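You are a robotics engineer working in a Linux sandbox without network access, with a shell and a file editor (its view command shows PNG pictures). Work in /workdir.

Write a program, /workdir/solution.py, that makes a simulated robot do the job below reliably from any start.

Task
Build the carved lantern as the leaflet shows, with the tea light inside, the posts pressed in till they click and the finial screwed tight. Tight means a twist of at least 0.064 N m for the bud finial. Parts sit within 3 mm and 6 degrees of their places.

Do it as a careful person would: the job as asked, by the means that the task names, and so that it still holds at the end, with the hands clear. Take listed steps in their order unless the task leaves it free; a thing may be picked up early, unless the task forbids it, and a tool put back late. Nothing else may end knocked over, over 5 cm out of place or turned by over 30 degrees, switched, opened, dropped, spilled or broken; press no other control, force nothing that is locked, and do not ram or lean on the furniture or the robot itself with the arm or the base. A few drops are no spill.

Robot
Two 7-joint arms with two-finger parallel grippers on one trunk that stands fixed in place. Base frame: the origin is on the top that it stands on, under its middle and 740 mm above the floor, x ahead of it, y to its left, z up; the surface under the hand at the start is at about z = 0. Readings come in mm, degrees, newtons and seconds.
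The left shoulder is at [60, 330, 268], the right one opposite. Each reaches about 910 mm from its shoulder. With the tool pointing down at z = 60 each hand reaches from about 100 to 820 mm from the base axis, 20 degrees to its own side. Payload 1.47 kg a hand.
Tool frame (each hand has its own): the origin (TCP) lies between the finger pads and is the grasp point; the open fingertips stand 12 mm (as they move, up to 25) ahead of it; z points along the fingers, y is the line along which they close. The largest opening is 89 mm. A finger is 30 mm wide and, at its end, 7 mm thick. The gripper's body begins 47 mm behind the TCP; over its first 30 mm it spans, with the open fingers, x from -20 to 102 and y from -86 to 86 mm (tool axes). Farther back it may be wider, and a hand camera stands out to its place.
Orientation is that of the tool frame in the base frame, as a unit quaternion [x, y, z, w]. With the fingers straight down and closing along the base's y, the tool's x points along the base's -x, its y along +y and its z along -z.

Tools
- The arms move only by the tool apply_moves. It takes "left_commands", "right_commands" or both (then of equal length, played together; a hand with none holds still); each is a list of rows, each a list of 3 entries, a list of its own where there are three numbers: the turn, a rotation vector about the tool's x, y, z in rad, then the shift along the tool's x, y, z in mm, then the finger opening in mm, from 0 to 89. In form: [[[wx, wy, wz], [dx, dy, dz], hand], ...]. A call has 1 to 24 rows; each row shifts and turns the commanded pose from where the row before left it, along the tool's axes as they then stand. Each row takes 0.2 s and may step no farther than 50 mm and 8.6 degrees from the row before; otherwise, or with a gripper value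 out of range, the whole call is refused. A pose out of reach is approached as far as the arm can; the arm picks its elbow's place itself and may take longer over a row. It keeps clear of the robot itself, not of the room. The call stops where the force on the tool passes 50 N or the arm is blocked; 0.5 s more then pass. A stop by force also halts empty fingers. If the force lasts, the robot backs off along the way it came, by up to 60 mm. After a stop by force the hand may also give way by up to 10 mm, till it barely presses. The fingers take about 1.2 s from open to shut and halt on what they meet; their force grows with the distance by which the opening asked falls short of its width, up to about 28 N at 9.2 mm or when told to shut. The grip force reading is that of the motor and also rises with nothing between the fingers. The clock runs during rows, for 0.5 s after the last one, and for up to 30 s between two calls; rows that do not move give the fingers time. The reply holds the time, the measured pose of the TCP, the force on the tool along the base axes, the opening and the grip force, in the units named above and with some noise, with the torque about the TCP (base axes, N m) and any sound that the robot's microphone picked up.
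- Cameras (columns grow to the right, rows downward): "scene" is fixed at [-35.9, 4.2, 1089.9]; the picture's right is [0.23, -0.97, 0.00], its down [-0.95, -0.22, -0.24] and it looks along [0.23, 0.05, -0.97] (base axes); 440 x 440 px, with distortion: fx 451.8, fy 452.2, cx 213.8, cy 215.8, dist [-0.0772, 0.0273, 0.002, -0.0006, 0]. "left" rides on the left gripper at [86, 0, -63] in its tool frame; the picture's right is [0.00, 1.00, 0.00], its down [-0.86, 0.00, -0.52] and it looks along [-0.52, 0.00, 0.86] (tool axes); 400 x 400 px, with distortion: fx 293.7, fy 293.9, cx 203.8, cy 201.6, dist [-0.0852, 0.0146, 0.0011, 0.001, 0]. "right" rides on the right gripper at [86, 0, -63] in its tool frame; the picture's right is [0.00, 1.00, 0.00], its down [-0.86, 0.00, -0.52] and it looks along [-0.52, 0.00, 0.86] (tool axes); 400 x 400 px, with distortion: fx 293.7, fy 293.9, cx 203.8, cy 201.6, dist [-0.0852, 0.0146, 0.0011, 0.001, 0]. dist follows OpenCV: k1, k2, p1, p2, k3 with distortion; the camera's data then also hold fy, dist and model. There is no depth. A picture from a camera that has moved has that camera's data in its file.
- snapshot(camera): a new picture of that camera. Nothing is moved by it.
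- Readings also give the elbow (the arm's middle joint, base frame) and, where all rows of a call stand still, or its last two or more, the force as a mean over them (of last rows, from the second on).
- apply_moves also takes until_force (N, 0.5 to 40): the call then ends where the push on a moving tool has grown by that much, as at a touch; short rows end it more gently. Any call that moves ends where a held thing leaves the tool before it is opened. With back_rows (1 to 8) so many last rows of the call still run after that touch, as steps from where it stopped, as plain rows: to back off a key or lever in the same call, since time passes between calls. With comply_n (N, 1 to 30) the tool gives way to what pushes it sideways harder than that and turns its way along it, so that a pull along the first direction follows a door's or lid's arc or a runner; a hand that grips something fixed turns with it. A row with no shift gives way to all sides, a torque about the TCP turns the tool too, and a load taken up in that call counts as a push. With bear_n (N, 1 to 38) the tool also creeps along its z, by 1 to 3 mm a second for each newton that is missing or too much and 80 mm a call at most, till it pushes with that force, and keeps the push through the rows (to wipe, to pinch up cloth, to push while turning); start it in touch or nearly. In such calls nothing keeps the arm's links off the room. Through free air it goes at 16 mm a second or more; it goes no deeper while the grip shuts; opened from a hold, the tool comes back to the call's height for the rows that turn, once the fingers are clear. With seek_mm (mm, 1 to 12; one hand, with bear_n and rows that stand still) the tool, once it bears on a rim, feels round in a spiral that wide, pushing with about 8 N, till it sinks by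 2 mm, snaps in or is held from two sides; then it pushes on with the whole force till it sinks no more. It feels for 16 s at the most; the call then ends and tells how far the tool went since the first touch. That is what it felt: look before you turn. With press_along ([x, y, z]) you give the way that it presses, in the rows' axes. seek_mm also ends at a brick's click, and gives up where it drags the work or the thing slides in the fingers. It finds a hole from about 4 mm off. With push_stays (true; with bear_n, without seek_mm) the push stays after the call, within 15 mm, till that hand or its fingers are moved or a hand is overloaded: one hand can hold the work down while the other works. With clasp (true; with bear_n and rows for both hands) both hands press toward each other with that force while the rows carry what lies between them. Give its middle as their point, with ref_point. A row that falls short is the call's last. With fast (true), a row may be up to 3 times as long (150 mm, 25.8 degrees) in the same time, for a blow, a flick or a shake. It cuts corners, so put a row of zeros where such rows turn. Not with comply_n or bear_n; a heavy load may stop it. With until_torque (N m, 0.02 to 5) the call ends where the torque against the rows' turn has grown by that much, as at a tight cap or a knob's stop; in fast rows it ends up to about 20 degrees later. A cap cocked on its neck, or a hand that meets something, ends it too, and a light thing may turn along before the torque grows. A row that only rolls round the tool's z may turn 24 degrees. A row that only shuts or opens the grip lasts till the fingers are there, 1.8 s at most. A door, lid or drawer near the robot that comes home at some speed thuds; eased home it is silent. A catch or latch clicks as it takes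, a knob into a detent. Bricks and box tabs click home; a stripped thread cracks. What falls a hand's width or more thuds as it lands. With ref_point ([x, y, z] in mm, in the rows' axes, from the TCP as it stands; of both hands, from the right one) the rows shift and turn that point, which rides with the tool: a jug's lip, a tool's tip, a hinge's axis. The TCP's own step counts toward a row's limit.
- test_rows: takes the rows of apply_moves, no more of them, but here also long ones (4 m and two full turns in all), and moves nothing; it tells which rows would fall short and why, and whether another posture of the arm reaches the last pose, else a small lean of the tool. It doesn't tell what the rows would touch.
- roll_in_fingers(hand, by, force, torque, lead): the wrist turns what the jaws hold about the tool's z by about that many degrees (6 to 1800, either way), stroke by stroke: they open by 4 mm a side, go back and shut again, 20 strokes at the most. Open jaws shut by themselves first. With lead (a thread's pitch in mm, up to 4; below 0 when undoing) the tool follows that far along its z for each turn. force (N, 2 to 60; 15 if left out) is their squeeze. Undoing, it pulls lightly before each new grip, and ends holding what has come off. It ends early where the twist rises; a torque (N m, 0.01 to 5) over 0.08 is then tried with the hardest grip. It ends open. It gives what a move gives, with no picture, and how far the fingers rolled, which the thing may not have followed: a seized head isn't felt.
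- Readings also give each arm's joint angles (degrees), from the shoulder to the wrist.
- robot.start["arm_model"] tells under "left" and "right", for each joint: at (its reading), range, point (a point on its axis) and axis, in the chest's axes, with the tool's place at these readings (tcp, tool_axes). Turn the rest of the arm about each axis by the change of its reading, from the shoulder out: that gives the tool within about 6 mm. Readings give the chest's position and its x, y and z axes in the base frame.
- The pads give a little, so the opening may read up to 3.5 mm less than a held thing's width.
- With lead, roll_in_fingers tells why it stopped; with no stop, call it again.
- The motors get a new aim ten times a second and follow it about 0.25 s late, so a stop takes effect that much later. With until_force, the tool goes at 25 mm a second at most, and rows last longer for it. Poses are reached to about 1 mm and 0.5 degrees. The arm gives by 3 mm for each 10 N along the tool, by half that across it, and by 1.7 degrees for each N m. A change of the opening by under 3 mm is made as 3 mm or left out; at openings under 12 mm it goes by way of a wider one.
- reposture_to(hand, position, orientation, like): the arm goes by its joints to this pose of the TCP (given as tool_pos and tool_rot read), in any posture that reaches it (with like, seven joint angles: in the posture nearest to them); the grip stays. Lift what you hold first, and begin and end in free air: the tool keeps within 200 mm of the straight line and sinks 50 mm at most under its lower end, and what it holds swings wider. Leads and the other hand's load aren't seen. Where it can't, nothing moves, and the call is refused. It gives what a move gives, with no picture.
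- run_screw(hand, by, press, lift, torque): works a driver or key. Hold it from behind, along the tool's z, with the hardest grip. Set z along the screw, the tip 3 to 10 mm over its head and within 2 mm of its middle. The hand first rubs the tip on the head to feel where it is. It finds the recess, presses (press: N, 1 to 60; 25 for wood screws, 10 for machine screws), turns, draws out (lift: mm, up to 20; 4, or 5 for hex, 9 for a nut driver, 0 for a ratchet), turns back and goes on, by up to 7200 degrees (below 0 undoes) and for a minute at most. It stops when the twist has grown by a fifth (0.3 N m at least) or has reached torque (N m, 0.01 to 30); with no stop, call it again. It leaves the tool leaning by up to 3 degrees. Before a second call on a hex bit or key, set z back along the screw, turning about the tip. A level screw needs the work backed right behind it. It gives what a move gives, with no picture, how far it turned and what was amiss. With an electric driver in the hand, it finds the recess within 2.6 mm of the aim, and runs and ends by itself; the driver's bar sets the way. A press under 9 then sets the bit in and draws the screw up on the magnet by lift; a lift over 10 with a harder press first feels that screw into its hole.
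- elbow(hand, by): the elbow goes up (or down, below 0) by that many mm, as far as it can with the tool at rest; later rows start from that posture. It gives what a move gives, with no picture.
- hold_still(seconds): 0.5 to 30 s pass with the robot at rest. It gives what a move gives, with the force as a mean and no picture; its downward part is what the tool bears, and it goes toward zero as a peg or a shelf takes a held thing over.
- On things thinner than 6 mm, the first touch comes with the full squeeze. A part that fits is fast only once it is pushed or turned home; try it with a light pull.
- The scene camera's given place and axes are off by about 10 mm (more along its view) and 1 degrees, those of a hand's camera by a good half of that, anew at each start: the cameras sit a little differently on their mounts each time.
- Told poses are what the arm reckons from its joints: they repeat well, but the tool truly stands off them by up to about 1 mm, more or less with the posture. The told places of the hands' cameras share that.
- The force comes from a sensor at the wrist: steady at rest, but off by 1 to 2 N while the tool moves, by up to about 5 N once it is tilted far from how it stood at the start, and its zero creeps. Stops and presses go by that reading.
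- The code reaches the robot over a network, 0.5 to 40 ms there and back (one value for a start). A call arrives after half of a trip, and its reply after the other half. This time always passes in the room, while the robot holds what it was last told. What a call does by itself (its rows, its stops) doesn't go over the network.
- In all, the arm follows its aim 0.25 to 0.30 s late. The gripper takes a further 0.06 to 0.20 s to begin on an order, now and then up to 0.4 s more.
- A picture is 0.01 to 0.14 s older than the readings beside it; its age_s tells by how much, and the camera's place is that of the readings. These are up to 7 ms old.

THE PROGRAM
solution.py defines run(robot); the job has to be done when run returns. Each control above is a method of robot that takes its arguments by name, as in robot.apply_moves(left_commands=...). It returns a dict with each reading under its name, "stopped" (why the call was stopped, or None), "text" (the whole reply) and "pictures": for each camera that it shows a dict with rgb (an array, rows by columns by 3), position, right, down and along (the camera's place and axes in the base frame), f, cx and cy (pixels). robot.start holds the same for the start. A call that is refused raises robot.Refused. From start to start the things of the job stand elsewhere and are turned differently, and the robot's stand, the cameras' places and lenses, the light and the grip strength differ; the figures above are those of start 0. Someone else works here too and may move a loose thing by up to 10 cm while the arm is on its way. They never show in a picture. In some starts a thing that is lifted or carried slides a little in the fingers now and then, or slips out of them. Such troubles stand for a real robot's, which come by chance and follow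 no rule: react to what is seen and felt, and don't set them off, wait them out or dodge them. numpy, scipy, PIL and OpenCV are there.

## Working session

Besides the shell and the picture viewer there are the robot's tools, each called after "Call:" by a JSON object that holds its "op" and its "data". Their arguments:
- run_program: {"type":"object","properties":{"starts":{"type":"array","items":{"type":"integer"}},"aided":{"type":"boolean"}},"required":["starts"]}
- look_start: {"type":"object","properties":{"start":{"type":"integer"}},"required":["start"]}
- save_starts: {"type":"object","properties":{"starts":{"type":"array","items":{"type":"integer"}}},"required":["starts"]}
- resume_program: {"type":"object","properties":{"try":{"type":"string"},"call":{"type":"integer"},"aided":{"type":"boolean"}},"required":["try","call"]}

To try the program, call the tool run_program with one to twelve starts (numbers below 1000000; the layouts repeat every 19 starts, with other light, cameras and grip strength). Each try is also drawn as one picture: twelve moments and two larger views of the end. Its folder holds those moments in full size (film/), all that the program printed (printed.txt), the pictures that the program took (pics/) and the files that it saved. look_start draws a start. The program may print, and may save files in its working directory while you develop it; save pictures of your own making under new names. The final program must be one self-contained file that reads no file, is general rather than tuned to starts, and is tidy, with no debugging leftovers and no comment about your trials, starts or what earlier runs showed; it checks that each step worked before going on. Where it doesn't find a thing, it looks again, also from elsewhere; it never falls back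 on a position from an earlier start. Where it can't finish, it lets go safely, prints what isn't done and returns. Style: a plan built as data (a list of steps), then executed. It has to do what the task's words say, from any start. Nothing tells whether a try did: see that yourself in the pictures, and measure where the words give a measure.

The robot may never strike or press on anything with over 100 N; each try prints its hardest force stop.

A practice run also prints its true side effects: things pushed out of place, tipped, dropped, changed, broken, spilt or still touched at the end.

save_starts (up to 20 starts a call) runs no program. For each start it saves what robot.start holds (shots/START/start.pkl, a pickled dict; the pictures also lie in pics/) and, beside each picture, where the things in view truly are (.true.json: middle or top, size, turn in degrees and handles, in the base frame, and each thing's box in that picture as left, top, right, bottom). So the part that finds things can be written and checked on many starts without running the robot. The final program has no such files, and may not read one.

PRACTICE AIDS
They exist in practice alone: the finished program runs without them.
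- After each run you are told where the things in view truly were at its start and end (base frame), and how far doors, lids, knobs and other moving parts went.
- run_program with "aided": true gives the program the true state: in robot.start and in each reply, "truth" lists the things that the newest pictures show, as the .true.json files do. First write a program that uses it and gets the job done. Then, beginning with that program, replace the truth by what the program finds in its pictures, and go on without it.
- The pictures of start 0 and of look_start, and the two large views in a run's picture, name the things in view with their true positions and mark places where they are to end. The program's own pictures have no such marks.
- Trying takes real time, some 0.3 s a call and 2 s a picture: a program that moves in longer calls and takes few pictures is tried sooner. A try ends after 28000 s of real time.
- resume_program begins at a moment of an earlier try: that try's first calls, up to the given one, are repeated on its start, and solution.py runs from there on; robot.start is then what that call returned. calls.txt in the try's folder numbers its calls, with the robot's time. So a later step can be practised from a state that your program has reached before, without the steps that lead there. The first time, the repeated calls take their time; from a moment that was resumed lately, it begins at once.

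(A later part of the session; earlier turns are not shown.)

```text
truly, at the start (base frame, mm): lantern base middle [294.0, 63.0, 13.0], turned -89.0 degrees; brass candle cup middle [130.0, -80.0, 9.0], turned 52.0 degrees; battery tea light middle [406.0, 49.0, 19.0], turned 75.0 degrees; pierced panel middle [231.0, -140.0, 57.0], turned -90.0 degrees; pierced panel middle [283.0, -140.0, 57.0], turned -90.0 degrees; pierced panel middle [335.0, -140.0, 57.0], turned -90.0 degrees; pierced panel middle [387.0, -140.0, 57.0], turned -90.0 degrees; top frame middle [372.0, -333.0, 7.0], turned -131.0 degrees; lantern roof middle [345.0, 331.0, 39.0], turned -47.0 degrees; grooved post middle [231.0, 160.0, 74.0], turned -90.0 degrees; grooved post middle [283.0, 160.0, 74.0], turned -90.0 degrees; grooved post middle [335.0, 160.0, 74.0], turned -90.0 degrees; grooved post middle [387.0, 160.0, 74.0], turned -90.0 degrees; bud finial middle [166.0, 2.0, 15.0], turned 95.0 degrees; carved lantern leaflet middle [573.0, -37.0, 133.0], turned -90.0 degrees; round petal middle [419.0, 488.0, 10.0], turned 89.0 degrees
truly, at the end (base frame, mm): lantern base middle [294.0, 63.0, 13.0], turned -89.0 degrees; brass candle cup middle [193.0, 45.0, 9.0], turned -14.0 degrees; battery tea light middle [406.0, 49.0, 19.0], turned 75.0 degrees; pierced panel middle [231.0, -140.0, 57.0], turned -90.0 degrees; pierced panel middle [283.0, -140.0, 57.0], turned -90.0 degrees; pierced panel middle [335.0, -140.0, 57.0], turned -90.0 degrees; pierced panel middle [387.0, -140.0, 57.0], turned -90.0 degrees; top frame middle [372.0, -333.0, 7.0], turned -131.0 degrees; lantern roof middle [345.0, 331.0, 39.0], turned -47.0 degrees; grooved post middle [231.0, 160.0,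 74.0], turned -90.0 degrees; grooved post middle [283.0, 160.0, 74.0], turned -90.0 degrees; grooved post middle [335.0, 160.0, 74.0], turned -90.0 degrees; grooved post middle [387.0, 160.0, 74.0], turned -90.0 degrees; bud finial middle [64.0, 7.0, 14.0], turned -3.0 degrees; hip piece middle [-8.0, -772.0, 12.0], turned -96.0 degrees; upper tail piece middle [-13.0, -660.0, 12.0], turned -85.0 degrees
  drop cup at [231.  22. 215.]
! c131 s1 put the cup in the bas: the cup slipped out of the fingers
  loc cup ([146.0, 29.0, 17.0], 20) true [([145.0, 29.0, 9.0], 0)] 11 pics
! c191 s1 put the cup in the bas: the cup is not where it was
  loc cup ([145.0, 27.0, 21.0], 36) true [([145.0, 29.0, 9.0], 0)] 2 pics
! c241 s1 put the cup in the bas: the cup is not where it was
  loc cup ([147.0, 28.0, 23.0], 42) true [([145.0, 29.0, 9.0], 0)] 2 pics
! c296 s1 put the cup in the bas: the cup is not where it was
  loc cup ([146.0, 28.0, 23.0], 138) true [([145.0, 29.0, 9.0], 0)] 2 pics
! c349 s1 put the cup in the bas: the cup is not where it was
  loc cup ([149.0, 25.0, 20.0], 148) true [([145.0, 29.0, 9.0], 0)] 2 pics
! c381 s1 put the cup in the bas: there is no way to take the cup
  loc finial ([65.0, 6.0, 15.0], 90) true [([64.0, 7.0, 14.0], 90)] 2 pics
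! c475 s1 put the cup in the bas: the cup is not where it was
  loc cup ([146.0, 29.0, 9.0], 0) true [([145.0, 29.0, 9.0], 0)] 2 pics
  drop cup at [258.  47. 215.]
STOPPED c533 s1 put the cup in the bas: the cup slipped out of the fingers

start 86: the program ran to its end; ended at 372 s after 224 calls; force stops 0; side effects: none; picture: runs/031_start86/film.png
truly, at the start (base frame, mm): lantern base middle [228.0, -11.0, 13.0], turned 65.0 degrees; brass candle cup middle [548.0, 266.0, 9.0], turned -142.0 degrees; battery tea light middle [386.0, -358.0, 19.0], turned 150.0 degrees; pierced panel middle [281.0, -190.0, 57.0], turned -90.0 degrees; pierced panel middle [333.0, -190.0, 57.0], turned -90.0 degrees; pierced panel middle [385.0, -190.0, 57.0], turned -90.0 degrees; pierced panel middle [437.0, -190.0, 57.0], turned -90.0 degrees; lantern roof middle [229.0, 303.0, 39.0], turned -122.0 degrees; grooved post middle [281.0, 110.0, 74.0], turned -90.0 degrees; grooved post middle [333.0, 110.0, 74.0], turned -90.0 degrees; grooved post middle [385.0, 110.0, 74.0], turned -90.0 degrees; grooved post middle [437.0, 110.0, 74.0], turned -90.0 degrees; bud finial middle [448.0, -83.0, 15.0], turned -20.0 degrees; carved lantern leaflet middle [630.0, 5.0, 133.0], turned -89.0 degrees; round petal middle [404.0, 438.0, 10.0], turned -89.0 degrees; round petal middle [469.0, 438.0, 10.0], turned 89.0 degrees
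truly, at the end (base frame, mm): lantern base middle [228.0, -11.0, 13.0], turned 65.0 degrees; brass candle cup middle [229.0, -12.0, 29.0], turned 173.0 degrees; battery tea light middle [386.0, -358.0, 19.0], turned 150.0 degrees; pierced panel middle [281.0, -190.0, 57.0], turned -90.0 degrees; pierced panel middle [333.0, -190.0, 57.0], turned -90.0 degrees; pierced panel middle [385.0, -190.0, 57.0], turned -90.0 degrees; pierced panel middle [437.0, -190.0, 57.0], turned -90.0 degrees; top frame middle [196.0, -359.0, 7.0], turned -11.0 degrees; lantern roof middle [229.0, 303.0, 39.0], turned -122.0 degrees; grooved post middle [281.0, 110.0, 74.0], turned -90.0 degrees; grooved post middle [333.0, 110.0, 74.0], turned -90.0 degrees; grooved post middle [385.0, 110.0, 74.0], turned -90.0 degrees; grooved post middle [437.0, 110.0, 74.0], turned -90.0 degrees; bud finial middle [460.0, -47.0, 14.0], turned 71.0 degrees
  drop cup at [314.  15. 214.]
! c138 s1 put the cup in the bas: the cup slipped out of the fingers
  loc cup ([477.0, -120.0, 9.0], 0) true [([478.0, -121.0, 9.0], 0)] 6 pics
  drop cup at [229. -11. 101.]
! c188 s1 put the cup in the bas: the cup slipped out of the fingers
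  loc cup ([230.0, -10.0, 29.0], 6) true [([229.0, -12.0, 29.0], 0)] 3 pics
e 1790, in fit
    hand, seat, left = self.bring(parts, fitting, self.lantern)
                       ~~~~~~~~~~^^^^^^^^^^^^^^^^^^^^^^^^^^^^^^
  File "solution.py", line 1779, in bring
    move = self.fetch([part for part in parts if part.seat is None], fitting,
                      self.vacant([before @ seat for seat in fitting.seats]))
  File "solution.py", line 1685, in fetch
    move = self.plan(parts, fitting, goals)
  File "solution.py", line 1445, in plan
    if (picks.min(axis=0) + ends.min(axis=0)).min() > AWKWARD and picks.min() < math.inf:
                            ~~~~~~~~^^^^^^^^
    return umr_minimum(a, axis, None, out, keepdims, initial, where)
ValueError: zero-size array to reduction operation minimum which has no identity

start 87: the program ran to its end; ended at 1403 s after 857 calls; force stops 0; side effects: none; picture: runs/031_start87/film.png
truly, at the start (base frame, mm): lantern base middle [232.0, -10.0, 13.0], turned -178.0 degrees; brass candle cup middle [420.0, -11.0, 9.0], turned 97.0 degrees; battery tea light middle [493.0, 92.0, 19.0], turned 125.0 degrees; pierced panel middle [281.0, -190.0, 57.0], turned -90.0 degrees; pierced panel middle [333.0, -190.0, 57.0], turned -90.0 degrees; pierced panel middle [385.0, -190.0, 57.0], turned -90.0 degrees; pierced panel middle [437.0, -190.0, 57.0], turned -90.0 degrees; top frame middle [383.0, -449.0, 7.0], turned 129.0 degrees; lantern roof middle [274.0, 297.0, 39.0], turned -61.0 degrees; grooved post middle [281.0, 110.0, 74.0], turned -90.0 degrees; grooved post middle [333.0, 110.0, 74.0], turned -90.0 degrees; grooved post middle [385.0, 110.0, 74.0], turned -90.0 degrees; grooved post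 middle [437.0, 110.0, 74.0], turned -90.0 degrees; bud finial middle [470.0, 189.0, 15.0], turned 28.0 degrees; carved lantern leaflet middle [633.0, -30.0, 133.0], turned -90.0 degrees; round petal middle [404.0, 438.0, 10.0], turned -89.0 degrees
truly, at the end (base frame, mm): lantern base middle [232.0, -10.0, 13.0], turned -178.0 degrees; brass candle cup middle [232.0, -10.0, 29.0], turned 83.0 degrees; battery tea light middle [493.0, 92.0, 19.0], turned 125.0 degrees; pierced panel middle [281.0, -190.0, 57.0], turned -90.0 degrees; pierced panel middle [333.0, -190.0, 57.0], turned -90.0 degrees; pierced panel middle [385.0, -190.0, 57.0], turned -90.0 degrees; pierced panel middle [437.0, -190.0, 57.0], turned -90.0 degrees; top frame middle [383.0, -449.0, 7.0], turned 129.0 degrees; lantern roof middle [274.0, 297.0, 39.0], turned -61.0 degrees; grooved post middle [281.0, 110.0, 74.0], turned -90.0 degrees; grooved post middle [333.0, 110.0, 74.0], turned -90.0 degrees; grooved post middle [385.0, 110.0, 74.0], turned -90.0 degrees; grooved post middle [437.0, 110.0, 74.0], turned -90.0 degrees; bud finial middle [470.0, 189.0, 15.0], turned 28.0 degrees
  drop cup at [232. -11.  99.]
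! c137 s1 put the cup in the bas: the cup slipped out of the fingers
  loc cup None true [([232.0, -10.0, 29.0], 0)] 21 pics
  loc cup None true [([232.0, -10.0, 29.0], 0)] 21 pics
! c330 s1 put the cup in the bas: the cup is nowhere to be seen
  loc cup None true [([232.0, -10.0, 29.0], 0)] 18 pics
! c414 s1 put the cup in the bas: the cup is nowhere to be seen
  loc cup None true [([232.0, -10.0, 29.0], 0)] 21 pics
! c509 s1 put the cup in the bas: the cup is nowhere to be seen
  loc cup None true [([232.0, -10.0, 29.0], 0)] 18 pics
! c593 s1 put the cup in the bas: the cup is nowhere to be seen
  loc cup None true [([232.0, -10.0, 29.0], 0)] 18 pics
! c676 s1 put the cup in the bas: the cup is nowhere to be seen
  loc cup None true [([232.0, -10.0, 29.0], 0)] 18 pics
! c763 s1 put the cup in the bas: the cup is nowhere to be seen
  loc cup None true [([232.0, -10.0, 29.0], 0)] 18 pics
STOPPED c848 s1 put the cup in the bas: the cup is nowhere to be seen
```

```bash
cd /workdir; cat src/a_head.py src/b_shapes.py
```

```text
"""Build the carved lantern: cup, tea light, posts, panels, top frame, roof and finial.

Lengths are in mm, angles in degrees, forces in N. A pose is a 4 x 4 matrix.
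"""
import contextlib
import functools
import itertools
import math
from collections import defaultdict, namedtuple

import cv2
import numpy as np
from scipy.optimize import least_squares
from scipy.spatial import ConvexHull
from scipy.spatial.transform import Rotation


class Failed(Exception):
    """A step did not work."""


class NoWay(Failed):
    """Neither hand has the room or the reach for something."""


class Short(Failed):
    """An arm fell short of where it was sent."""


class Blocked(Failed):
    """An arm has met something on its way."""


class Moved(Failed):
    """A thing is not where it was last seen."""

    def __init__(self, thing):
        super().__init__(f"the {thing.name} is not where it was")
        self.thing = thing


class Slipped(Failed):
    """A thing has left the fingers."""

    def __init__(self, thing):
        super().__init__(f"the {thing.name} slipped out of the fingers")


# ---------------------------------------------------------------- poses

def pose(position=(0, 0, 0), turn=(0, 0, 0)):
    """The pose with that position and rotation vector."""
    out = np.eye(4)
    out[:3, :3] = Rotation.from_rotvec(np.array(turn, float), degrees=True).as_matrix()
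    out[:3, 3] = position
    return out


def poses_of(values):
    """The poses for an array of positions and rotation vectors, six numbers each."""
    rows = np.reshape(values, (-1, 6))
    out = np.tile(np.eye(4), (len(rows), 1, 1))
    out[:, :3, :3], out[:, :3, 3] = Rotation.from_rotvec(rows[:, 3:], degrees=True).as_matrix(), rows[:, :3]
    return out.reshape(*values.shape[:-1], 4, 4)


def at(x=0.0, y=0.0, z=0.0, yaw=0.0):
    return pose((x, y, z), (0, 0, yaw))


def pitched(angle):
    return pose(turn=(0, angle, 0))


def placed(frame, position):
    """The same orientation at another position."""
    out = frame.copy()
    out[:3, 3] = position
    return out


def along(position, y, z):
    """The pose with that position and those axes."""
    return np.vstack([np.c_[np.cross(y, z), y, z, position], (0, 0, 0, 1)])


def carry(frame, points):
    return np.asarray(points, float) @ frame[:3, :3].T + frame[:3, 3]


def coords(frame):
    """Position and rotation vector of a pose, as six numbers."""
    return np.r_[frame[:3, 3], Rotation.from_matrix(frame[:3, :3]).as_rotvec(degrees=True)]


def yaw_of(frame):
    return math.degrees(math.atan2(frame[1, 0], frame[0, 0]))


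def lean_of(frame):
    return math.degrees(math.acos(np.clip(frame[2, 2], -1, 1)))


def wrap(angle, period=360.0):
    return (angle + period / 2) % period - period / 2


def unit(vectors):
    return vectors / np.maximum(np.linalg.norm(vectors, axis=-1, keepdims=True), 1e-9)


def steps(limit, step):
    """Evenly spaced values from -limit to limit."""
    count = int(round(limit / step))
    return np.arange(-count, count + 1) * step


inv = np.linalg.inv
norm = np.linalg.norm
DOWN = pitched(180)


# ---------------------------------------------------------------- shapes of the parts

# edges: rows of point, tangent, the two faces' normals and a flag for a sharp crease.
# solids: convex bodies, each as rows of plane equations.
Shape = namedtuple("Shape", "edges solids")


def joined(*shapes):
    return Shape(np.vstack([s.edges for s in shapes]), [b for s in shapes for b in s.solids])


def moved(shape, frame):
    turn = frame[:3, :3].T
    e = shape.edges
    edges = np.c_[carry(frame, e[:, :3]), e[:, 3:6] @ turn, e[:, 6:9] @ turn, e[:, 9:12] @ turn, e[:, 12]]
    back = inv(frame)
    return Shape(edges, [planes @ back for planes in shape.solids])


def fourfold(shape):
    return joined(*[moved(shape, at(yaw=90 * k)) for k in range(4)])


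def solid(points):
    """A convex body that hides what is behind it and has no edges of its own."""
    planes = ConvexHull(np.reshape(points, (-1, 3))).equations
    return Shape(np.zeros((0, 13)), [np.unique(planes.round(5), axis=0)])


def block(xs, ys, zs):
    return solid(list(itertools.product(xs, ys, zs)))


def clearance(points, solids, limit=25.0):
    """The least distance, up to the limit, from the points to the solids; below 0 inside one of them."""
    least, low, high = limit, points.min(axis=0), points.max(axis=0)
    for planes in solids:
        gaps = np.minimum(planes[:, :3] * low, planes[:, :3] * high).sum(axis=1) + planes[:, 3]
        if gaps.max() < least:
            side = planes[gaps.argmax()]
            near = points[points @ side[:3] + side[3] < least]
            least = (planes[:, :3] @ near.T + planes[:, 3:]).max(axis=0).min(initial=least)
    return least


def edge_samples(start, end, first, second, spacing):
    count = max(1, int(round(norm(end - start) / spacing)))
    shares = (np.arange(count)[:, None] + 0.5) / count
    tail = np.r_[unit(end - start), first, second, first @ second < 0.6]
    return np.c_[start + shares * (end - start), np.tile(tail, (count, 1))]


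def loft(rings, spacing=4.0, convex=True):
    """The body through anticlockwise rings of corners, listed from the bottom up."""
    rings = np.array(rings, float)
    ahead = np.roll(rings, -1, axis=1)
    faces = unit(np.cross(ahead[1:] - rings[:-1], rings[1:] - ahead[:-1]))
    cap = np.tile([0.0, 0.0, 1.0], (1, rings.shape[1], 1))
    layers = np.concatenate([-cap, faces, cap])
    edges = []
    for k, i in np.ndindex(rings.shape[:2]):
        edges.append(edge_samples(rings[k, i], ahead[k, i], layers[k, i], layers[k + 1, i], spacing))
        if k + 1 < len(rings):
            edges.append(edge_samples(rings[k, i], rings[k + 1, i], faces[k, i - 1], faces[k, i], spacing))
    return Shape(np.vstack(edges), solid(rings).solids if convex else [])


def oblong(half_x, half_y, z):
    return [(half_x, half_y, z), (-half_x, half_y, z), (-half_x, -half_y, z), (half_x, -half_y, z)]


def circle(radius, z, count=24):
    turns = np.arange(count) * 2 * np.pi / count
    return np.c_[radius * np.cos(turns), radius * np.sin(turns), np.full(count, z)]


def squared(*profile, spacing=4.0):
    return loft([oblong(half, half, z) for half, z in profile], spacing)


def turned(*profile, count=24):
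    return loft([circle(radius, z, count) for radius, z in profile], 2.5)


def opening(ring, spacing=2.5):
    """The rim of a hole in a level face."""
    ring = np.array(ring, float)
    up = np.array([0.0, 0.0, 1.0])
    edges = [edge_samples(a, b, up, unit(np.cross(up, b - a)), spacing)
             for a, b in zip(ring, np.roll(ring, -1, axis=0))]
    return Shape(np.vstack(edges), [])


PITCH = 46.0            # from the lantern's middle to a post's axis, along either side
BASE_TOP = 26.0
TENON = 16.0
SHOULDER = 124.0        # above a post's foot
POST_LENGTH = 135.0
PANEL_HEIGHT = 106.0
FRAME_TOP = 14.0
FINIAL_LENGTH = 45.0
SPIGOT = 7.5
NECK_FOOT, NECK_TOP, STUD_TOP = 45.0, 65.5, 77.0
RACK_TOP = 22.0
POST_FOOT, PANEL_FOOT = 6.0, 4.0        # in their racks
RACK_SLOTS = (-78.0, -26.0, 26.0, 78.0)


def post_shape():
    corner = [(11, 3.5), (11, 11), (3.5, 11), (3.5, 6), (-3.5, 6)]
    outline = np.vstack([carry(at(yaw=90 * k), [(x, y, 0) for x, y in corner]) for k in range(4)])
    body = loft([outline + (0, 0, TENON), outline + (0, 0, SHOULDER)], convex=False)
    level = np.abs(body.edges[:, 5]) < 0.5
    outer = np.abs(body.edges[:, :2]).max(axis=1) > 10
    ends = loft([outline + (0, 0, TENON), outline + (0, 0, SHOULDER)], 1.8, convex=False).edges
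    edges = np.vstack([body.edges[outer & ~level], ends[np.abs(ends[:, 5]) < 0.5]])
    return joined(Shape(edges, []), fourfold(block((3.5, 11), (3.5, 11), (TENON, SHOULDER))),
                  block((-6, 6), (-6, 6), (0, SHOULDER)),
                  turned((5, SHOULDER), (5, POST_LENGTH - 4), (3.3, POST_LENGTH), count=16))


def panel_shape():
    """Its faces look along x."""
    top = PANEL_HEIGHT
    rings = [oblong(3, half, z) for half, z in ((36, 0), (39, 3), (39, top - 3), (36, top))]
    coarse, fine = loft(rings, 3.5), loft(rings, 0.8).edges
    return joined(coarse, Shape(fine[np.abs(fine[:, 3]) > 0.9], []))


MORTISES = fourfold(moved(opening(oblong(6.15, 6.15, BASE_TOP), 1.8), at(PITCH, PITCH)))
BASE = joined(squared((65, 0), (65, 23), (62, BASE_TOP), spacing=7), MORTISES)
FRAME = joined(loft([oblong(61, 61, 0), oblong(61, 61, FRAME_TOP)], convex=False),
               opening(oblong(31.5, 31.5, FRAME_TOP)), fourfold(block((31.5, 61), (-61, 61), (0, FRAME_TOP))),
               fourfold(moved(opening(circle(5.3, FRAME_TOP, 16)), at(PITCH, PITCH))))
STUD = turned((3, NECK_TOP), (3, STUD_TOP - 1.5), (2, STUD_TOP), count=16)
ROOF = joined(squared((30.5, 0), (30.5, SPIGOT)), squared((71.3, SPIGOT), (71.3, 13)),
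              solid([oblong(62, 62, 13), oblong(12, 12, NECK_FOOT - 2)]),
              turned((11.8, NECK_FOOT), (11.8, NECK_TOP)), STUD)
CUP = joined(turned((24, 0), (24, 18), count=36), opening(circle(19.7, 18, 36)))
LIGHT = joined(turned((19, 0), (19, 20), count=36), turned((2, 20), (3.5, 26), (0.5, 37), count=12))
FINIAL = joined(turned((12, 0), (12, 14)),
                turned((12.8, 14), (14.5, 19), (14.5, 25), (12, 32), (7.9, 38), (0.5, FINIAL_LENGTH)))
POST = post_shape()
PANEL = panel_shape()
POST_RACK = loft([oblong(104, 18, 0), oblong(104, 18, RACK_TOP)])
PANEL_RACK = loft([oblong(104, 47, 0), oblong(104, 47, RACK_TOP)])


def fingertip(width):
    """How far the fingertips stand ahead of the tool's origin at that opening."""
    return float(np.interp(width, (0, 22, 38, 50, 70, 89), (24.7, 25.3, 24.4, 22.8, 18.4, 12.3)))


def finger_shape(width):
    tip, half = fingertip(width), width / 2
    finger = joined(block((-16, 16), (half - 0.3, half + 10), (tip - 62, tip + 1)),
                    block((-19, 19), (half + 5, half + 34), (-60, tip - 30)))
    return joined(finger, moved(finger, at(yaw=180)))


def cloud(xs, ys, zs, spacing=9.0):
    """Points on the surface of a box."""
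    axes = [np.linspace(low, high, 1 + math.ceil(abs(high - low) / spacing)) for low, high in (xs, ys, zs)]
    points = np.array(list(itertools.product(*axes)))
    return points[((points == points.min(axis=0)) | (points == points.max(axis=0))).any(axis=1)]


# The wrist's centre lies this far behind the tool's origin and this far off its axis.
WRIST_BACK, WRIST_ASIDE = 247.0, 76.0
WRIST = np.vstack([circle(50, y, 16)[:, (0, 2, 1)] for y in steps(80, 16)] + [cloud((-116, -40), (-44, 44), (-45, 50), 18)])
SLEEVE = np.vstack([circle(50, -z, 12) for z in range(60, 350, 30)])
PALM = np.vstack([circle(39, -z, 20) for z in range(77, 200, 15)]
                 + [cloud((66, 102), (-16, 16), (-82, -47)), cloud((-20, 20), (-38, 38), (-77, -47)),
                    cloud((-56, -38), (-16, 16), (-140, -80))])


@functools.cache
def hand_points(width):
    """Points on the outside of the hand, in the tool frame."""
    tip, half = fingertip(width), width / 2
    finger = np.vstack([cloud((-15, 15), (half, half + 8), (tip - 40, tip)),
                        cloud((-8, 8), (half + 8, half + 13), (tip - 40, tip - 14)),
                        cloud((-19, 19), (half + 4, half + 18), (-77, tip - 38)),
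                        cloud((-11, 11), (half + 18, half + 28), (tip - 52, tip - 44)),
                        cloud((-13, 13), (half + 18, 58.5 + 0.6 * half), (-77, tip - 52))])
    return np.vstack([finger, finger * (1, -1, 1), PALM])
```

```bash
cd /workdir; cat src/c_view.py src/d_hand.py
```

```text
# ---------------------------------------------------------------- pictures and model fitting

# The hand camera's nominal pose in the tool frame.
MOUNT = placed(pitched(-31.06) @ at(yaw=90), (86, 0, -63))


class View:
    """A picture of a hand camera, with the pose of the tool that it rode on."""

    def __init__(self, picture, hand):
        self.rgb = np.asarray(picture["rgb"], np.float32)
        self.focal = np.array([picture["f"], picture["fy"]])
        self.middle = np.array([picture["cx"], picture["cy"]])
        self.dist = np.asarray(picture["dist"], float)
        told = np.eye(4)
        told[:3, :3] = Rotation.from_matrix(
            np.column_stack([picture["right"], picture["down"], picture["along"]])).as_matrix()
        self.hand = hand
        self.tool = placed(told @ inv(MOUNT), hand.tool[:3, 3])
        self.fingers = moved(finger_shape(hand.width), self.tool).solids
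        smooth = cv2.GaussianBlur(self.rgb, (0, 0), 1.0)
        scale = 8 * (cv2.GaussianBlur(self.rgb.mean(axis=2), (0, 0), 2.5) + 25)[..., None]
        gx, gy = cv2.Sobel(smooth, -1, 1, 0) / scale, cv2.Sobel(smooth, -1, 0, 1) / scale
        self.tensor = np.stack([(gx * gx).sum(2), 2 * (gx * gy).sum(2), (gy * gy).sum(2)], axis=-1)

    @property
    def camera(self):
        return self.tool @ self.hand.mount

    @property
    def eye(self):
        return self.camera[:3, 3]

    def project(self, points):
        local = (points - self.eye) @ self.camera[:3, :3]
        depth = np.maximum(local[..., 2], 1e-3)
        x, y = np.clip(local[..., 0] / depth, -1.5, 1.5), np.clip(local[..., 1] / depth, -1.5, 1.5)
        k1, k2, p1, p2, k3 = self.dist
        r2 = x * x + y * y
        radial = 1 + r2 * (k1 + r2 * (k2 + r2 * k3))
        bent = [x * radial + 2 * p1 * x * y + p2 * (r2 + 2 * x * x),
                y * radial + 2 * p2 * x * y + p1 * (r2 + 2 * y * y)]
        return np.stack(bent, axis=-1) * self.focal + self.middle

    def on_level(self, pixels, z):
        """Where the rays through these pixels meet the level z."""
        matrix = np.array([[self.focal[0], 0, self.middle[0]], [0, self.focal[1], self.middle[1]], [0, 0, 1]])
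        flat = cv2.undistortPoints(np.reshape(pixels, (-1, 1, 2)).astype(float), matrix, self.dist)[:, 0]
        rays = np.c_[flat, np.ones(len(flat))] @ self.camera[:3, :3].T
        return self.eye + rays * ((z - self.eye[2]) / rays[:, 2:])

    def inside(self, pixels, margin=4):
        size = np.array(self.rgb.shape[1::-1])
        return ((pixels > margin) & (pixels < size - 1 - margin)).all(axis=-1)

    def hidden(self, points, solids, grow=0.0):
        """Which of the points lie behind one of the solids, grown by that much."""
        rays = self.eye - points
        out = np.zeros(len(points), bool)
        for planes in solids:
            gap = points @ planes[:, :3].T + planes[:, 3] - grow
            rate = rays @ planes[:, :3].T
            cross = -gap / np.where(np.abs(rate) < 1e-9, 1e-9, rate)
            enter = np.where(rate < 0, cross, 0).max(axis=1).clip(min=0)
            out |= enter < np.where(rate >= 0, cross, 1).min(axis=1).clip(max=1)
        return out

    def visible(self, shape, frame, others):
        """The edge samples of the shape that show at that pose."""
        world = moved(shape, frame)
        e = world.edges
        rays = unit(self.eye - e[:, :3])
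        first, second = (e[:, 6:9] * rays).sum(1), (e[:, 9:12] * rays).sum(1)
        keep = (first * second < 0) | ((e[:, 12] > 0) & (np.minimum(first, second) > 0.12))
        keep &= self.inside(self.project(e[:, :3])) & (np.abs((e[:, 3:6] * rays).sum(1)) < 0.985)
        index = np.flatnonzero(keep)
        points = e[index, :3]
        lost = self.hidden(points, world.solids, -0.2) | self.hidden(points, self.fingers)
        lost |= self.hidden(points + 2 * rays[index], others, 0.6)
        return shape.edges[index[~lost]]

    def traces(self, edges, frames):
        """Pixels and picture normals of edge samples, for one pose or a stack of them."""
        turn = np.swapaxes(frames[..., :3, :3], -1, -2)
        points = edges[:, :3] @ turn + frames[..., None, :3, 3]
        pixels = self.project(points)
        tangents = unit(self.project(points + edges[:, 3:6] @ turn) - pixels)
        return pixels, tangents[..., ::-1] * (-1, 1)

    def support(self, edges, frames):
        """How well the picture's edges agree with the samples, summed for each pose."""
        pixels, normals = self.traces(edges, frames)
        cells = np.clip(np.rint(pixels).astype(int), 0, np.array(self.rgb.shape[1::-1]) - 1)
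        xx, xy, yy = np.moveaxis(self.tensor[cells[..., 1], cells[..., 0]], -1, 0)
        nx, ny = normals[..., 0], normals[..., 1]
        across = np.maximum(xx * nx * nx + xy * nx * ny + yy * ny * ny, 0)
        strength = np.sqrt(across) - np.sqrt(np.maximum(xx + yy - across, 0))
        return (np.tanh(strength.clip(min=0) / 0.1) * self.inside(pixels)).sum(axis=-1)

    def nearest_edges(self, pixels, normals, span):
        """Offset along each normal to the picture's edge, and that edge's contrast."""
        offsets = steps(span + 1.5, 0.5)
        tangents = normals[:, ::-1] * (1, -1)
        profile = 0
        for side in (-0.8, 0.0, 0.8):
            spots = (pixels + side * tangents)[:, None] + offsets[:, None] * normals[:, None]
            profile += cv2.remap(self.rgb, spots.astype(np.float32), None, cv2.INTER_CUBIC,
                                 borderMode=cv2.BORDER_REPLICATE) / 3
        slope = norm(profile[:, 3:] - profile[:, :-3], axis=2)
        places = (offsets[3:] + offsets[:-3])[1:-1] / 2
        before, here, after = slope[:, :-2], slope[:, 1:-1], slope[:, 2:]
        peaks = here * (here >= before) * (here > after)
        best = (peaks * np.exp(-0.5 * (places / (0.7 * span)) ** 2)).argmax(axis=1)
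        pick = np.arange(len(best)), best
        bend = np.minimum(before[pick] - 2 * here[pick] + after[pick], -1e-6)
        shift = places[best] + 0.5 * np.clip(0.5 * (before[pick] - after[pick]) / bend, -0.5, 0.5)
        return shift, peaks[pick] / (profile.mean(axis=(1, 2)) + 25)


# score: the share of the visible edge samples that the pictures confirm; count: how many those are.
Fit = namedtuple("Fit", "pose score count information")
INDEPENDENT_SAMPLES = 25        # neighbouring samples err alike, so more than these add nothing


def nudges(grid, pivot):
    """A stack of small motions about the pivot: all combinations of the six coordinates' values."""
    values = np.array(list(itertools.product(*[np.atleast_1d(v) for v in grid])), float)
    return pose(pivot) @ poses_of(values) @ inv(pose(pivot))


def search(views, shape, frame, grid, others=(), pivot=(0, 0, 0)):
    """The pose on a grid round this one at which the shape's edges show best."""
    frames = frame @ nudges(grid, pivot)
    total = np.zeros(len(frames))
    for view in views:
        edges = view.visible(shape, frame, others)
        edges = edges[::1 + len(edges) // 220]
        for start in range(0, len(frames), 1000):
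            total[start:start + 1000] += view.support(edges, frames[start:start + 1000])
    return frames[total.argmax()] if total.any() else frame


def refine(views, shape, frame, slack, others=(), pivot=(0, 0, 0), prior=None):
    """Fit the shape's edges to the pictures. slack: how far each coordinate may be off the prior."""
    slack = np.array(slack, float)
    free = np.flatnonzero(slack)
    centre = pose(pivot)
    start = (frame if prior is None else prior) @ centre
    state = coords(inv(start) @ frame @ centre)
    state[slack == 0] = 0

    def current(values):
        return start @ pose(values[:3], values[3:]) @ inv(centre)

    good, information = np.zeros(0, bool), np.zeros((len(free), len(free)))
    for span in (4.0, 3.0, 2.0, 1.5):
        gaps, slopes, contrasts = [], [], []
        now = current(state)
        probes = [current(state + 0.01 * np.eye(6)[k]) for k in free]
        for view in views:
            edges = view.visible(shape, now, others)
            if len(edges):
                pixels, normals = view.traces(edges, now)
                gap, contrast = view.nearest_edges(pixels, normals, span)
                shifts = [view.project(carry(probe, edges[:, :3])) - pixels for probe in probes]
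                slopes.append(np.column_stack([(shift * normals).sum(1) / 0.01 for shift in shifts]))
                gaps.append(gap)
                contrasts.append(contrast)
        if not gaps:
            break
        gap, slope, contrast = np.concatenate(gaps), np.vstack(slopes), np.concatenate(contrasts)
        trust = np.clip((contrast - 0.04) / 0.16, 0, 1)
        trust *= 2 * min(1.0, INDEPENDENT_SAMPLES / max(trust.sum(), 1.0))
        change = np.zeros(len(free))
        for width in span * np.array([0.8, 0.5, 0.35, 0.25, 0.25]):
            weight = trust / (1 + ((gap - slope @ change) / width) ** 2) ** 2
            information = slope.T @ (slope * weight[:, None])
            change = np.linalg.solve(information + np.diag(slack[free] ** -2.0),
                                     slope.T @ (weight * gap) - state[free] / slack[free] ** 2)
        state[free] += change
        good = (np.abs(gap - slope @ change) < 0.8) & (contrast > 0.08)
    return Fit(current(state), good.mean() if len(good) else 0.0, int(good.sum()), information)


def follow(views, shape, frame, slack, grid, others=()):
    """Fit a shape that has most likely stayed where it was, but may have moved as far as the grid reaches."""
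    stayed = refine(views, shape, frame, slack, others)
    loose = [limit if np.ndim(values) == 0 else 3.0 for limit, values in zip(slack, grid)]
    shifted = refine(views, shape, search(views, shape, frame, grid, others), loose, others)
    margin = min(0.15, 0.03 + 0.03 * norm(coords(inv(stayed.pose) @ shifted.pose)))
    print("   follow", coords(inv(frame) @ stayed.pose), round(stayed.score, 2), stayed.count, "|", coords(inv(frame) @ shifted.pose), round(shifted.score, 2), shifted.count, "SHIFT" * bool(shifted.score > stayed.score + margin))  # dev
    return shifted if shifted.score > stayed.score + margin else stayed

# ---------------------------------------------------------------- the hands

def twist_and_swing(tool):
    """A tool's orientation as its yaw and the rotation vector by which it then leans."""
    upright = tool @ DOWN
    _, _, z, w = Rotation.from_matrix(upright[:3, :3]).as_quat()
    yaw = wrap(math.degrees(2 * math.atan2(z, w)))
    return yaw, coords(at(yaw=-yaw) @ upright)[3:]


def tool_at(position, yaw, pitch=0.0, roll=0.0):
    """A tool pointing down; at yaw 0 its camera is on the -x side, and a pitch above 0 lifts the camera."""
    return placed(at(yaw=yaw) @ pose(turn=(roll, pitch, 0)) @ DOWN, position)


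SHOULDER_HEIGHT = 268.0
UPPER_ARM, FOREARM = 293 + 52.5j, 342.5 - 77.5j     # length along the link's axis, and offset across it
FOLDED, STRETCH = 148.0, 635.0      # how near to the shoulder and how far from it the wrist's centre may be
HIGH = 330.0                        # a tool at this height passes over everything
PARKED = 130.0                      # the bearing at which an idle arm is out of the other's way
FRONT = 590.0                       # on its way, the arm stays behind this x unless its goal lies beyond

COLUMN = 100.0                      # a load keeps this far from the axis of either arm's column
SHOULDERS = {"left": np.array([60.0, 330.0]), "right": np.array([60.0, -330.0])}

# span: from the shoulder to the wrist's centre; elbow: its height; wrist, forearm: the poses of those links.
Posture = namedtuple("Posture", "joints span elbow wrist forearm")


def easy(posture):
    """Whether the posture keeps well within the joints' ranges."""
    roll, bend, turn = posture.joints[4:]
    return FOLDED < posture.span < STRETCH and abs(roll) < min(100, 45 + 2 * bend) and bend < 160 and abs(turn) < 152


def off_columns(shape, frame):
    """The shift that takes a thing at this pose clear of the arms' columns."""
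    points = carry(frame, shape.edges[:, :3])[:, :2]
    return np.r_[sum(max(COLUMN - norm(points - axis, axis=1).min(), 0) * unit(points.mean(axis=0) - axis)
                     for axis in SHOULDERS.values()), 0]


class Hand:
    """One arm with its gripper and camera."""

    def __init__(self, robot, readings, side):
        self.robot, self.readings, self.side = robot, readings, side
        self.sign = 1 if side == "left" else -1
        self.shoulder = SHOULDERS[side]
        self.home = at(*self.shoulder, 0, PARKED * self.sign) @ tool_at((540, 0, HIGH), 180)
        self.mount = MOUNT
        self.opening = 89.0
        self.aim = self.tool
        self.heard = ""
        self.load = None                # the thing that it holds
        self.hold = None                # the grip by which it took that thing
        self.held = None                # that thing's pose in the tool frame

    def read(self, name):
        return np.array(self.readings[f"{self.side}_{name}"], float)

    @property
    def tool(self):
        return pose(self.read("tool_pos"), Rotation.from_quat(self.read("tool_rot")).as_rotvec(degrees=True))

    @property
    def width(self):
        return float(self.read("gripper_width"))

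    @property
    def empty(self):
        return self.width < 2.5

    @property
    def hang(self):
        """About how far the load hangs below the tool."""
        return 0.0 if self.load is None else norm(self.held[:3, 3])

    def call(self, control, **arguments):
        reply = getattr(self.robot, control)(**arguments)
        self.readings.update(reply)
        self.heard += " ".join(line for line in reply["text"].splitlines() if line.startswith("heard"))
        return reply

    def look(self):
        return View(self.robot.snapshot(camera=self.side)["pictures"][self.side], self)

    def posture(self, tool):
        """The plain posture that gives the tool this pose: elbow up, and the wrist bent forward.

        The wrist's centre lies on a circle round the tool's axis, where the wrist's hinge is square to the forearm.
        Points of the arm's upright plane are complex numbers: height, and distance outward.
        """
        axis, up = tool[:3, 2], np.array([0.0, 0.0, 1.0])
        aside = circle(1, 0, 120) @ tool[:3, :3].T
        centre = tool[:3, 3] - WRIST_BACK * axis + WRIST_ASIDE * aside
        offset = centre - (*self.shoulder, SHOULDER_HEIGHT)
        outward, line = unit(offset * (1, 1, 0)), offset[:, 2] + 1j * norm(offset[:, :2], axis=1)
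        upper, lower, span = abs(UPPER_ARM), abs(FOREARM), abs(line)
        cosine = np.clip((upper ** 2 + span ** 2 - lower ** 2) / (2 * upper * span), -1, 1)
        elbow = upper * line / span * np.exp(-1j * np.arccos(cosine))
        lean, slope = np.angle(elbow / UPPER_ARM), np.angle((line - elbow) / FOREARM)
        forearm = outward * np.sin(slope)[:, None] + up * np.cos(slope)[:, None]
        level, hinge = np.cross(up, outward), np.cross(axis, aside)
        roll = np.arctan2((np.cross(level, hinge) * forearm).sum(1), (level * hinge).sum(1))
        skew = (forearm * hinge).sum(1)
        bend = np.arctan2((np.cross(forearm, axis) * hinge).sum(1), forearm @ axis)
        joints = np.degrees([np.arctan2(outward[:, 1], outward[:, 0]), lean, 0 * lean, (slope - lean) % math.tau,
                             roll, bend, np.linspace(math.pi, -math.pi, len(aside), endpoint=False)]).T
        joints[:, ::2] *= -self.sign
        k = np.argmin(np.abs(roll) + 10 * (bend < -0.4) + 100 * (skew * np.roll(skew, 1) > 0))
        return Posture(joints[k], span[k], SHOULDER_HEIGHT + elbow[k].real,
                       along(centre[k], hinge[k], axis), along(centre[k], level[k], forearm[k]))

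    def can_hold(self, goal):
        """Whether the arm comes down easily to this pose of the tool."""
        return self.elbow_room(goal) > 0 and easy(self.posture(goal)) and all(
            easy(self.posture(self.raised(goal, height))) for height in (goal[2, 3] + 70, HIGH))

    def elbow_room(self, tool):
        """How far the hand and the wrist stay from the other arm's shoulder while that arm is parked."""
        other = at(*self.shoulder * (1, -1), 0, -PARKED * self.sign)
        points = carry(inv(other), np.vstack([carry(tool, hand_points(50)), self.arm(tool)]))[:, :2]
        return norm((np.abs(points) - (60, 122)).clip(min=0), axis=1).min()

    def poised(self, exactly=False):
        """Whether the arm stands in about its plain posture."""
        plain = self.posture(self.aim)
        off = np.abs(self.read("joint angles") - plain.joints)
        limits = (12, 25, 45, 45) if exactly else (180, 75, 45, 45)
        return (off[::2] < limits).all() and self.read("elbow")[2] > plain.elbow - 60

    def feasible(self, tool):
        """The pose, shifted as far as is needed to reach it and to keep the load off the columns."""
        if self.load:
            tool = pose(off_columns(self.load.shape, tool @ self.held)) @ tool
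        for _ in range(20):
            excess = self.posture(tool).span - STRETCH
            if excess < 0:
                break
            tool = pose((*((excess + 1) * unit(self.shoulder - tool[:2, 3])), 0)) @ tool
        return tool

    def raised(self, tool, height):
        return self.feasible(placed(tool, (*tool[:2, 3], max(height, tool[2, 3]))))

    def arm(self, tool):
        """Points on the wrist and the forearm."""
        posture = self.posture(tool)
        return np.vstack([carry(posture.wrist, WRIST), carry(posture.forearm, SLEEVE)])

    def outline(self, tool):
        """Points on the hand and its load."""
        if self.load is None:
            return carry(tool, hand_points(round(self.opening)))
        return carry(tool, np.vstack([hand_points(round(self.width)), carry(self.held, self.load.shape.edges[::3, :3])]))

    def front(self, tool):
        """How far ahead of the robot the hand and the wrist reach."""
        return max(self.outline(tool)[:, 0].max(), self.arm(tool)[:, 0].max())

    def polar(self, tool):
        """Distance and bearing from the shoulder, and the wrist's turn from 'camera outward'."""
        offset = tool[:2, 3] - self.shoulder
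        bearing = math.degrees(math.atan2(offset[1], offset[0]))
        return norm(offset), bearing, wrap(twist_and_swing(tool)[0] - bearing + 180)

    def rows(self, poses):
        moves = [coords(inv(a) @ b) for a, b in zip([self.aim] + poses, poses)]
        return [[np.radians(m[3:]).tolist(), m[:3].tolist(), float(self.opening)] for m in moves]

    def play(self, poses, **options):
        """Run through the poses. Returns why the arm stopped, or None."""
        for first in range(0, len(poses), 24):
            part, start = poses[first:first + 24], self.aim
            stopped = self.call("apply_moves", **{self.side + "_commands": self.rows(part)}, **options)["stopped"]
            self.aim = part[-1]
            if stopped:
                way = unit(self.aim[:3, 3] - start[:3, 3])
                halt = placed(self.aim, start[:3, 3] + way * (way @ (self.tool[:3, 3] - start[:3, 3])))
                off = coords(inv(halt) @ self.tool)
                self.aim = halt if norm(off[:3]) < 3 and norm(off[3:]) < 2 else self.tool
            if self.load and (self.empty or "left the tool" in (stopped or "")):
                raise Slipped(self.load)
            if stopped:
                return stopped
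        return None

    def arrive(self, stopped):
        """Check that the tool got to where it was sent, giving it a moment more if it lags."""
        for last in (False, True):
            off = coords(inv(self.aim) @ self.tool)
            if not stopped and norm(off[:3]) < 4 and norm(off[3:]) < 3:
                self.aim = self.aim @ pose(0.35 * off[:3], 0.35 * off[3:])
                return
            if not (stopped or last):
                self.call("hold_still", seconds=0.5)
        self.aim = self.tool
        if stopped:
            raise Blocked(f"the {self.side} arm has met something")
        raise Short(f"the {self.side} hand does not get to where it is needed")

    def move(self, poses):
        """Run through the poses in free air. Where that fails, back off along them."""
        way = [self.aim] + poses
        try:
            self.arrive(self.play(poses))
        except (Short, Blocked):
            nearest = np.argmin([norm(coords(inv(tool) @ self.aim) * (1, 1, 1, 5, 5, 5)) for tool in way])
            self.play(self.straight(way[max(nearest - 2, 0)]))
            raise

    def straight(self, goal, step=40.0, start=None):
        start = self.aim if start is None else start
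        turn = coords(inv(start) @ goal)[3:]
        shift = goal[:3, 3] - start[:3, 3]
        count = max(1, math.ceil(norm(shift) / step), math.ceil(norm(turn) / 8))
        return [placed(start @ pose(turn=turn * k / count), start[:3, 3] + shift * k / count)
                for k in range(1, count + 1)]

    def arc(self, goal, start=None):
        """Poses on a way round the shoulder that keeps the wrist off the ends of its range."""
        start = self.aim if start is None else start
        ends = np.array([np.r_[self.polar(t), t[2, 3], twist_and_swing(t)[1]] for t in (start, goal)])
        wrist = self.sign * self.read("joint angles")[6]
        limit = max(FRONT, self.front(start), self.front(goal))
        if abs(ends[0, 2]) > 140 and abs(wrist) > 100:
            ends[0, 2] = wrist + wrap(ends[0, 2] - wrist)
        for count in itertools.count(1):
            poses = []
            for radius, bearing, twist, z, *swing in np.linspace(*ends, count + 1):
                spot = at(*self.shoulder, z, bearing) @ at(radius)
                tool = self.feasible(spot @ at(yaw=twist - 180) @ pose(turn=swing) @ DOWN)
                poses.append(at(min(limit - self.front(tool), 0)) @ tool)
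            moves = np.array([coords(inv(a) @ b) for a, b in zip(poses, poses[1:])])
            if norm(moves[:, :3], axis=1).max() < 42 and norm(moves[:, 3:], axis=1).max() < 8.3:
                return poses[1:]

    def across(self, goal, height):
        """Poses that go up to the height, and across to the place over the goal."""
        up = self.raised(self.aim, height)
        return self.straight(up) + self.arc(self.raised(goal, height), up)

    def sweep(self, goal, height):
        """Go up to the height and across to the place over the goal, keeping the elbow up. Returns whether it got there."""
        poses = self.across(goal, height)
        with contextlib.suppress(Short):
            for first in range(0, len(poses), 8):
                self.move(poses[first:first + 8])
                for _ in range(3):
                    if self.read("elbow")[2] < self.posture(self.aim).elbow - 25:
                        self.call("elbow", hand=self.side, by=300)
            return True
        return False

    def unwind(self, goal):
        """Go by the joints, high above the table, to the plain posture over the goal. Returns whether it got there."""
        height = HIGH + self.hang
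        over = self.raised(goal, height)
        with contextlib.suppress(Short, self.robot.Refused):
            self.line(self.raised(self.aim, height))
            reply = self.call("reposture_to", hand=self.side, position=over[:3, 3].tolist(),
                              orientation=Rotation.from_matrix(over[:3, :3]).as_quat().tolist(),
                              like=self.posture(over).joints.tolist())
            self.aim = over
            self.arrive(reply["stopped"])
            return True
        print("unwind refused")  # dev
        return False

    def go(self, goal, height, exactly=False):
        """Go up to the height, across and down to the goal, unwinding the arm on the way if it needs that."""
        if not (self.sweep(goal, height) and self.poised(exactly) or self.unwind(goal)):
            aside = at(*self.shoulder, 0, 60 * self.sign) @ tool_at((450, 0, HIGH), 180)
            self.sweep(aside, max(height, HIGH + self.hang))
            self.unwind(aside)
            self.sweep(goal, max(height, HIGH + self.hang))
        over = self.raised(goal, height)
        self.move(self.straight(over) + self.straight(goal, start=over))

    def visit(self, goal, height):
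        """Go to the goal if the arm can. Returns whether it is there."""
        with contextlib.suppress(Short):
            if self.can_hold(goal):
                far = norm(goal[:3, 3] - self.aim[:3, 3]) > 280
                self.go(goal, max(height, HIGH * far) + self.hang)
                return True
        return False

    def line(self, goal, step=40.0):
        self.move(self.straight(goal, step))

    def lifted(self, by):
        return at(z=by) @ self.aim

    def grip(self, width):
        self.opening = width
        self.play([self.aim])

    def ease(self, goal, force, step=5.0):
        """Go slowly to the goal, or until the push has grown by the force. Returns whether it touched."""
        return self.play(self.straight(goal, step), until_force=force) is not None

    def lower(self, by, force, step=2.0):
        return self.ease(self.lifted(-by), force, step)

    def bear(self, force, **options):
        """Creep downward until the tool pushes with that force."""
        self.play([self.aim] * 4, bear_n=force, press_along=(-self.aim[2, :3]).tolist(), **options)
        self.aim = self.tool if options else self.lifted(self.tool[2, 3] - self.aim[2, 3])

    def twist(self):
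        """The torque on the resting tool about the vertical."""
        self.call("hold_still", seconds=1.0)
        return self.read("ft_torque")[2]

    def facing(self, target, yaw, pitch, distance, aside=(0.0, 0.0)):
        """The tool's pose from which the camera sees the target at that distance."""
        tool = tool_at((0, 0, 0), yaw, pitch)
        return placed(tool, np.asarray(target, float) - carry(tool @ self.mount, (*aside, distance)))

    def outward(self, position):
        """The yaw at which the camera is on the side away from the shoulder."""
        return self.polar(pose(position))[1] + 180
```

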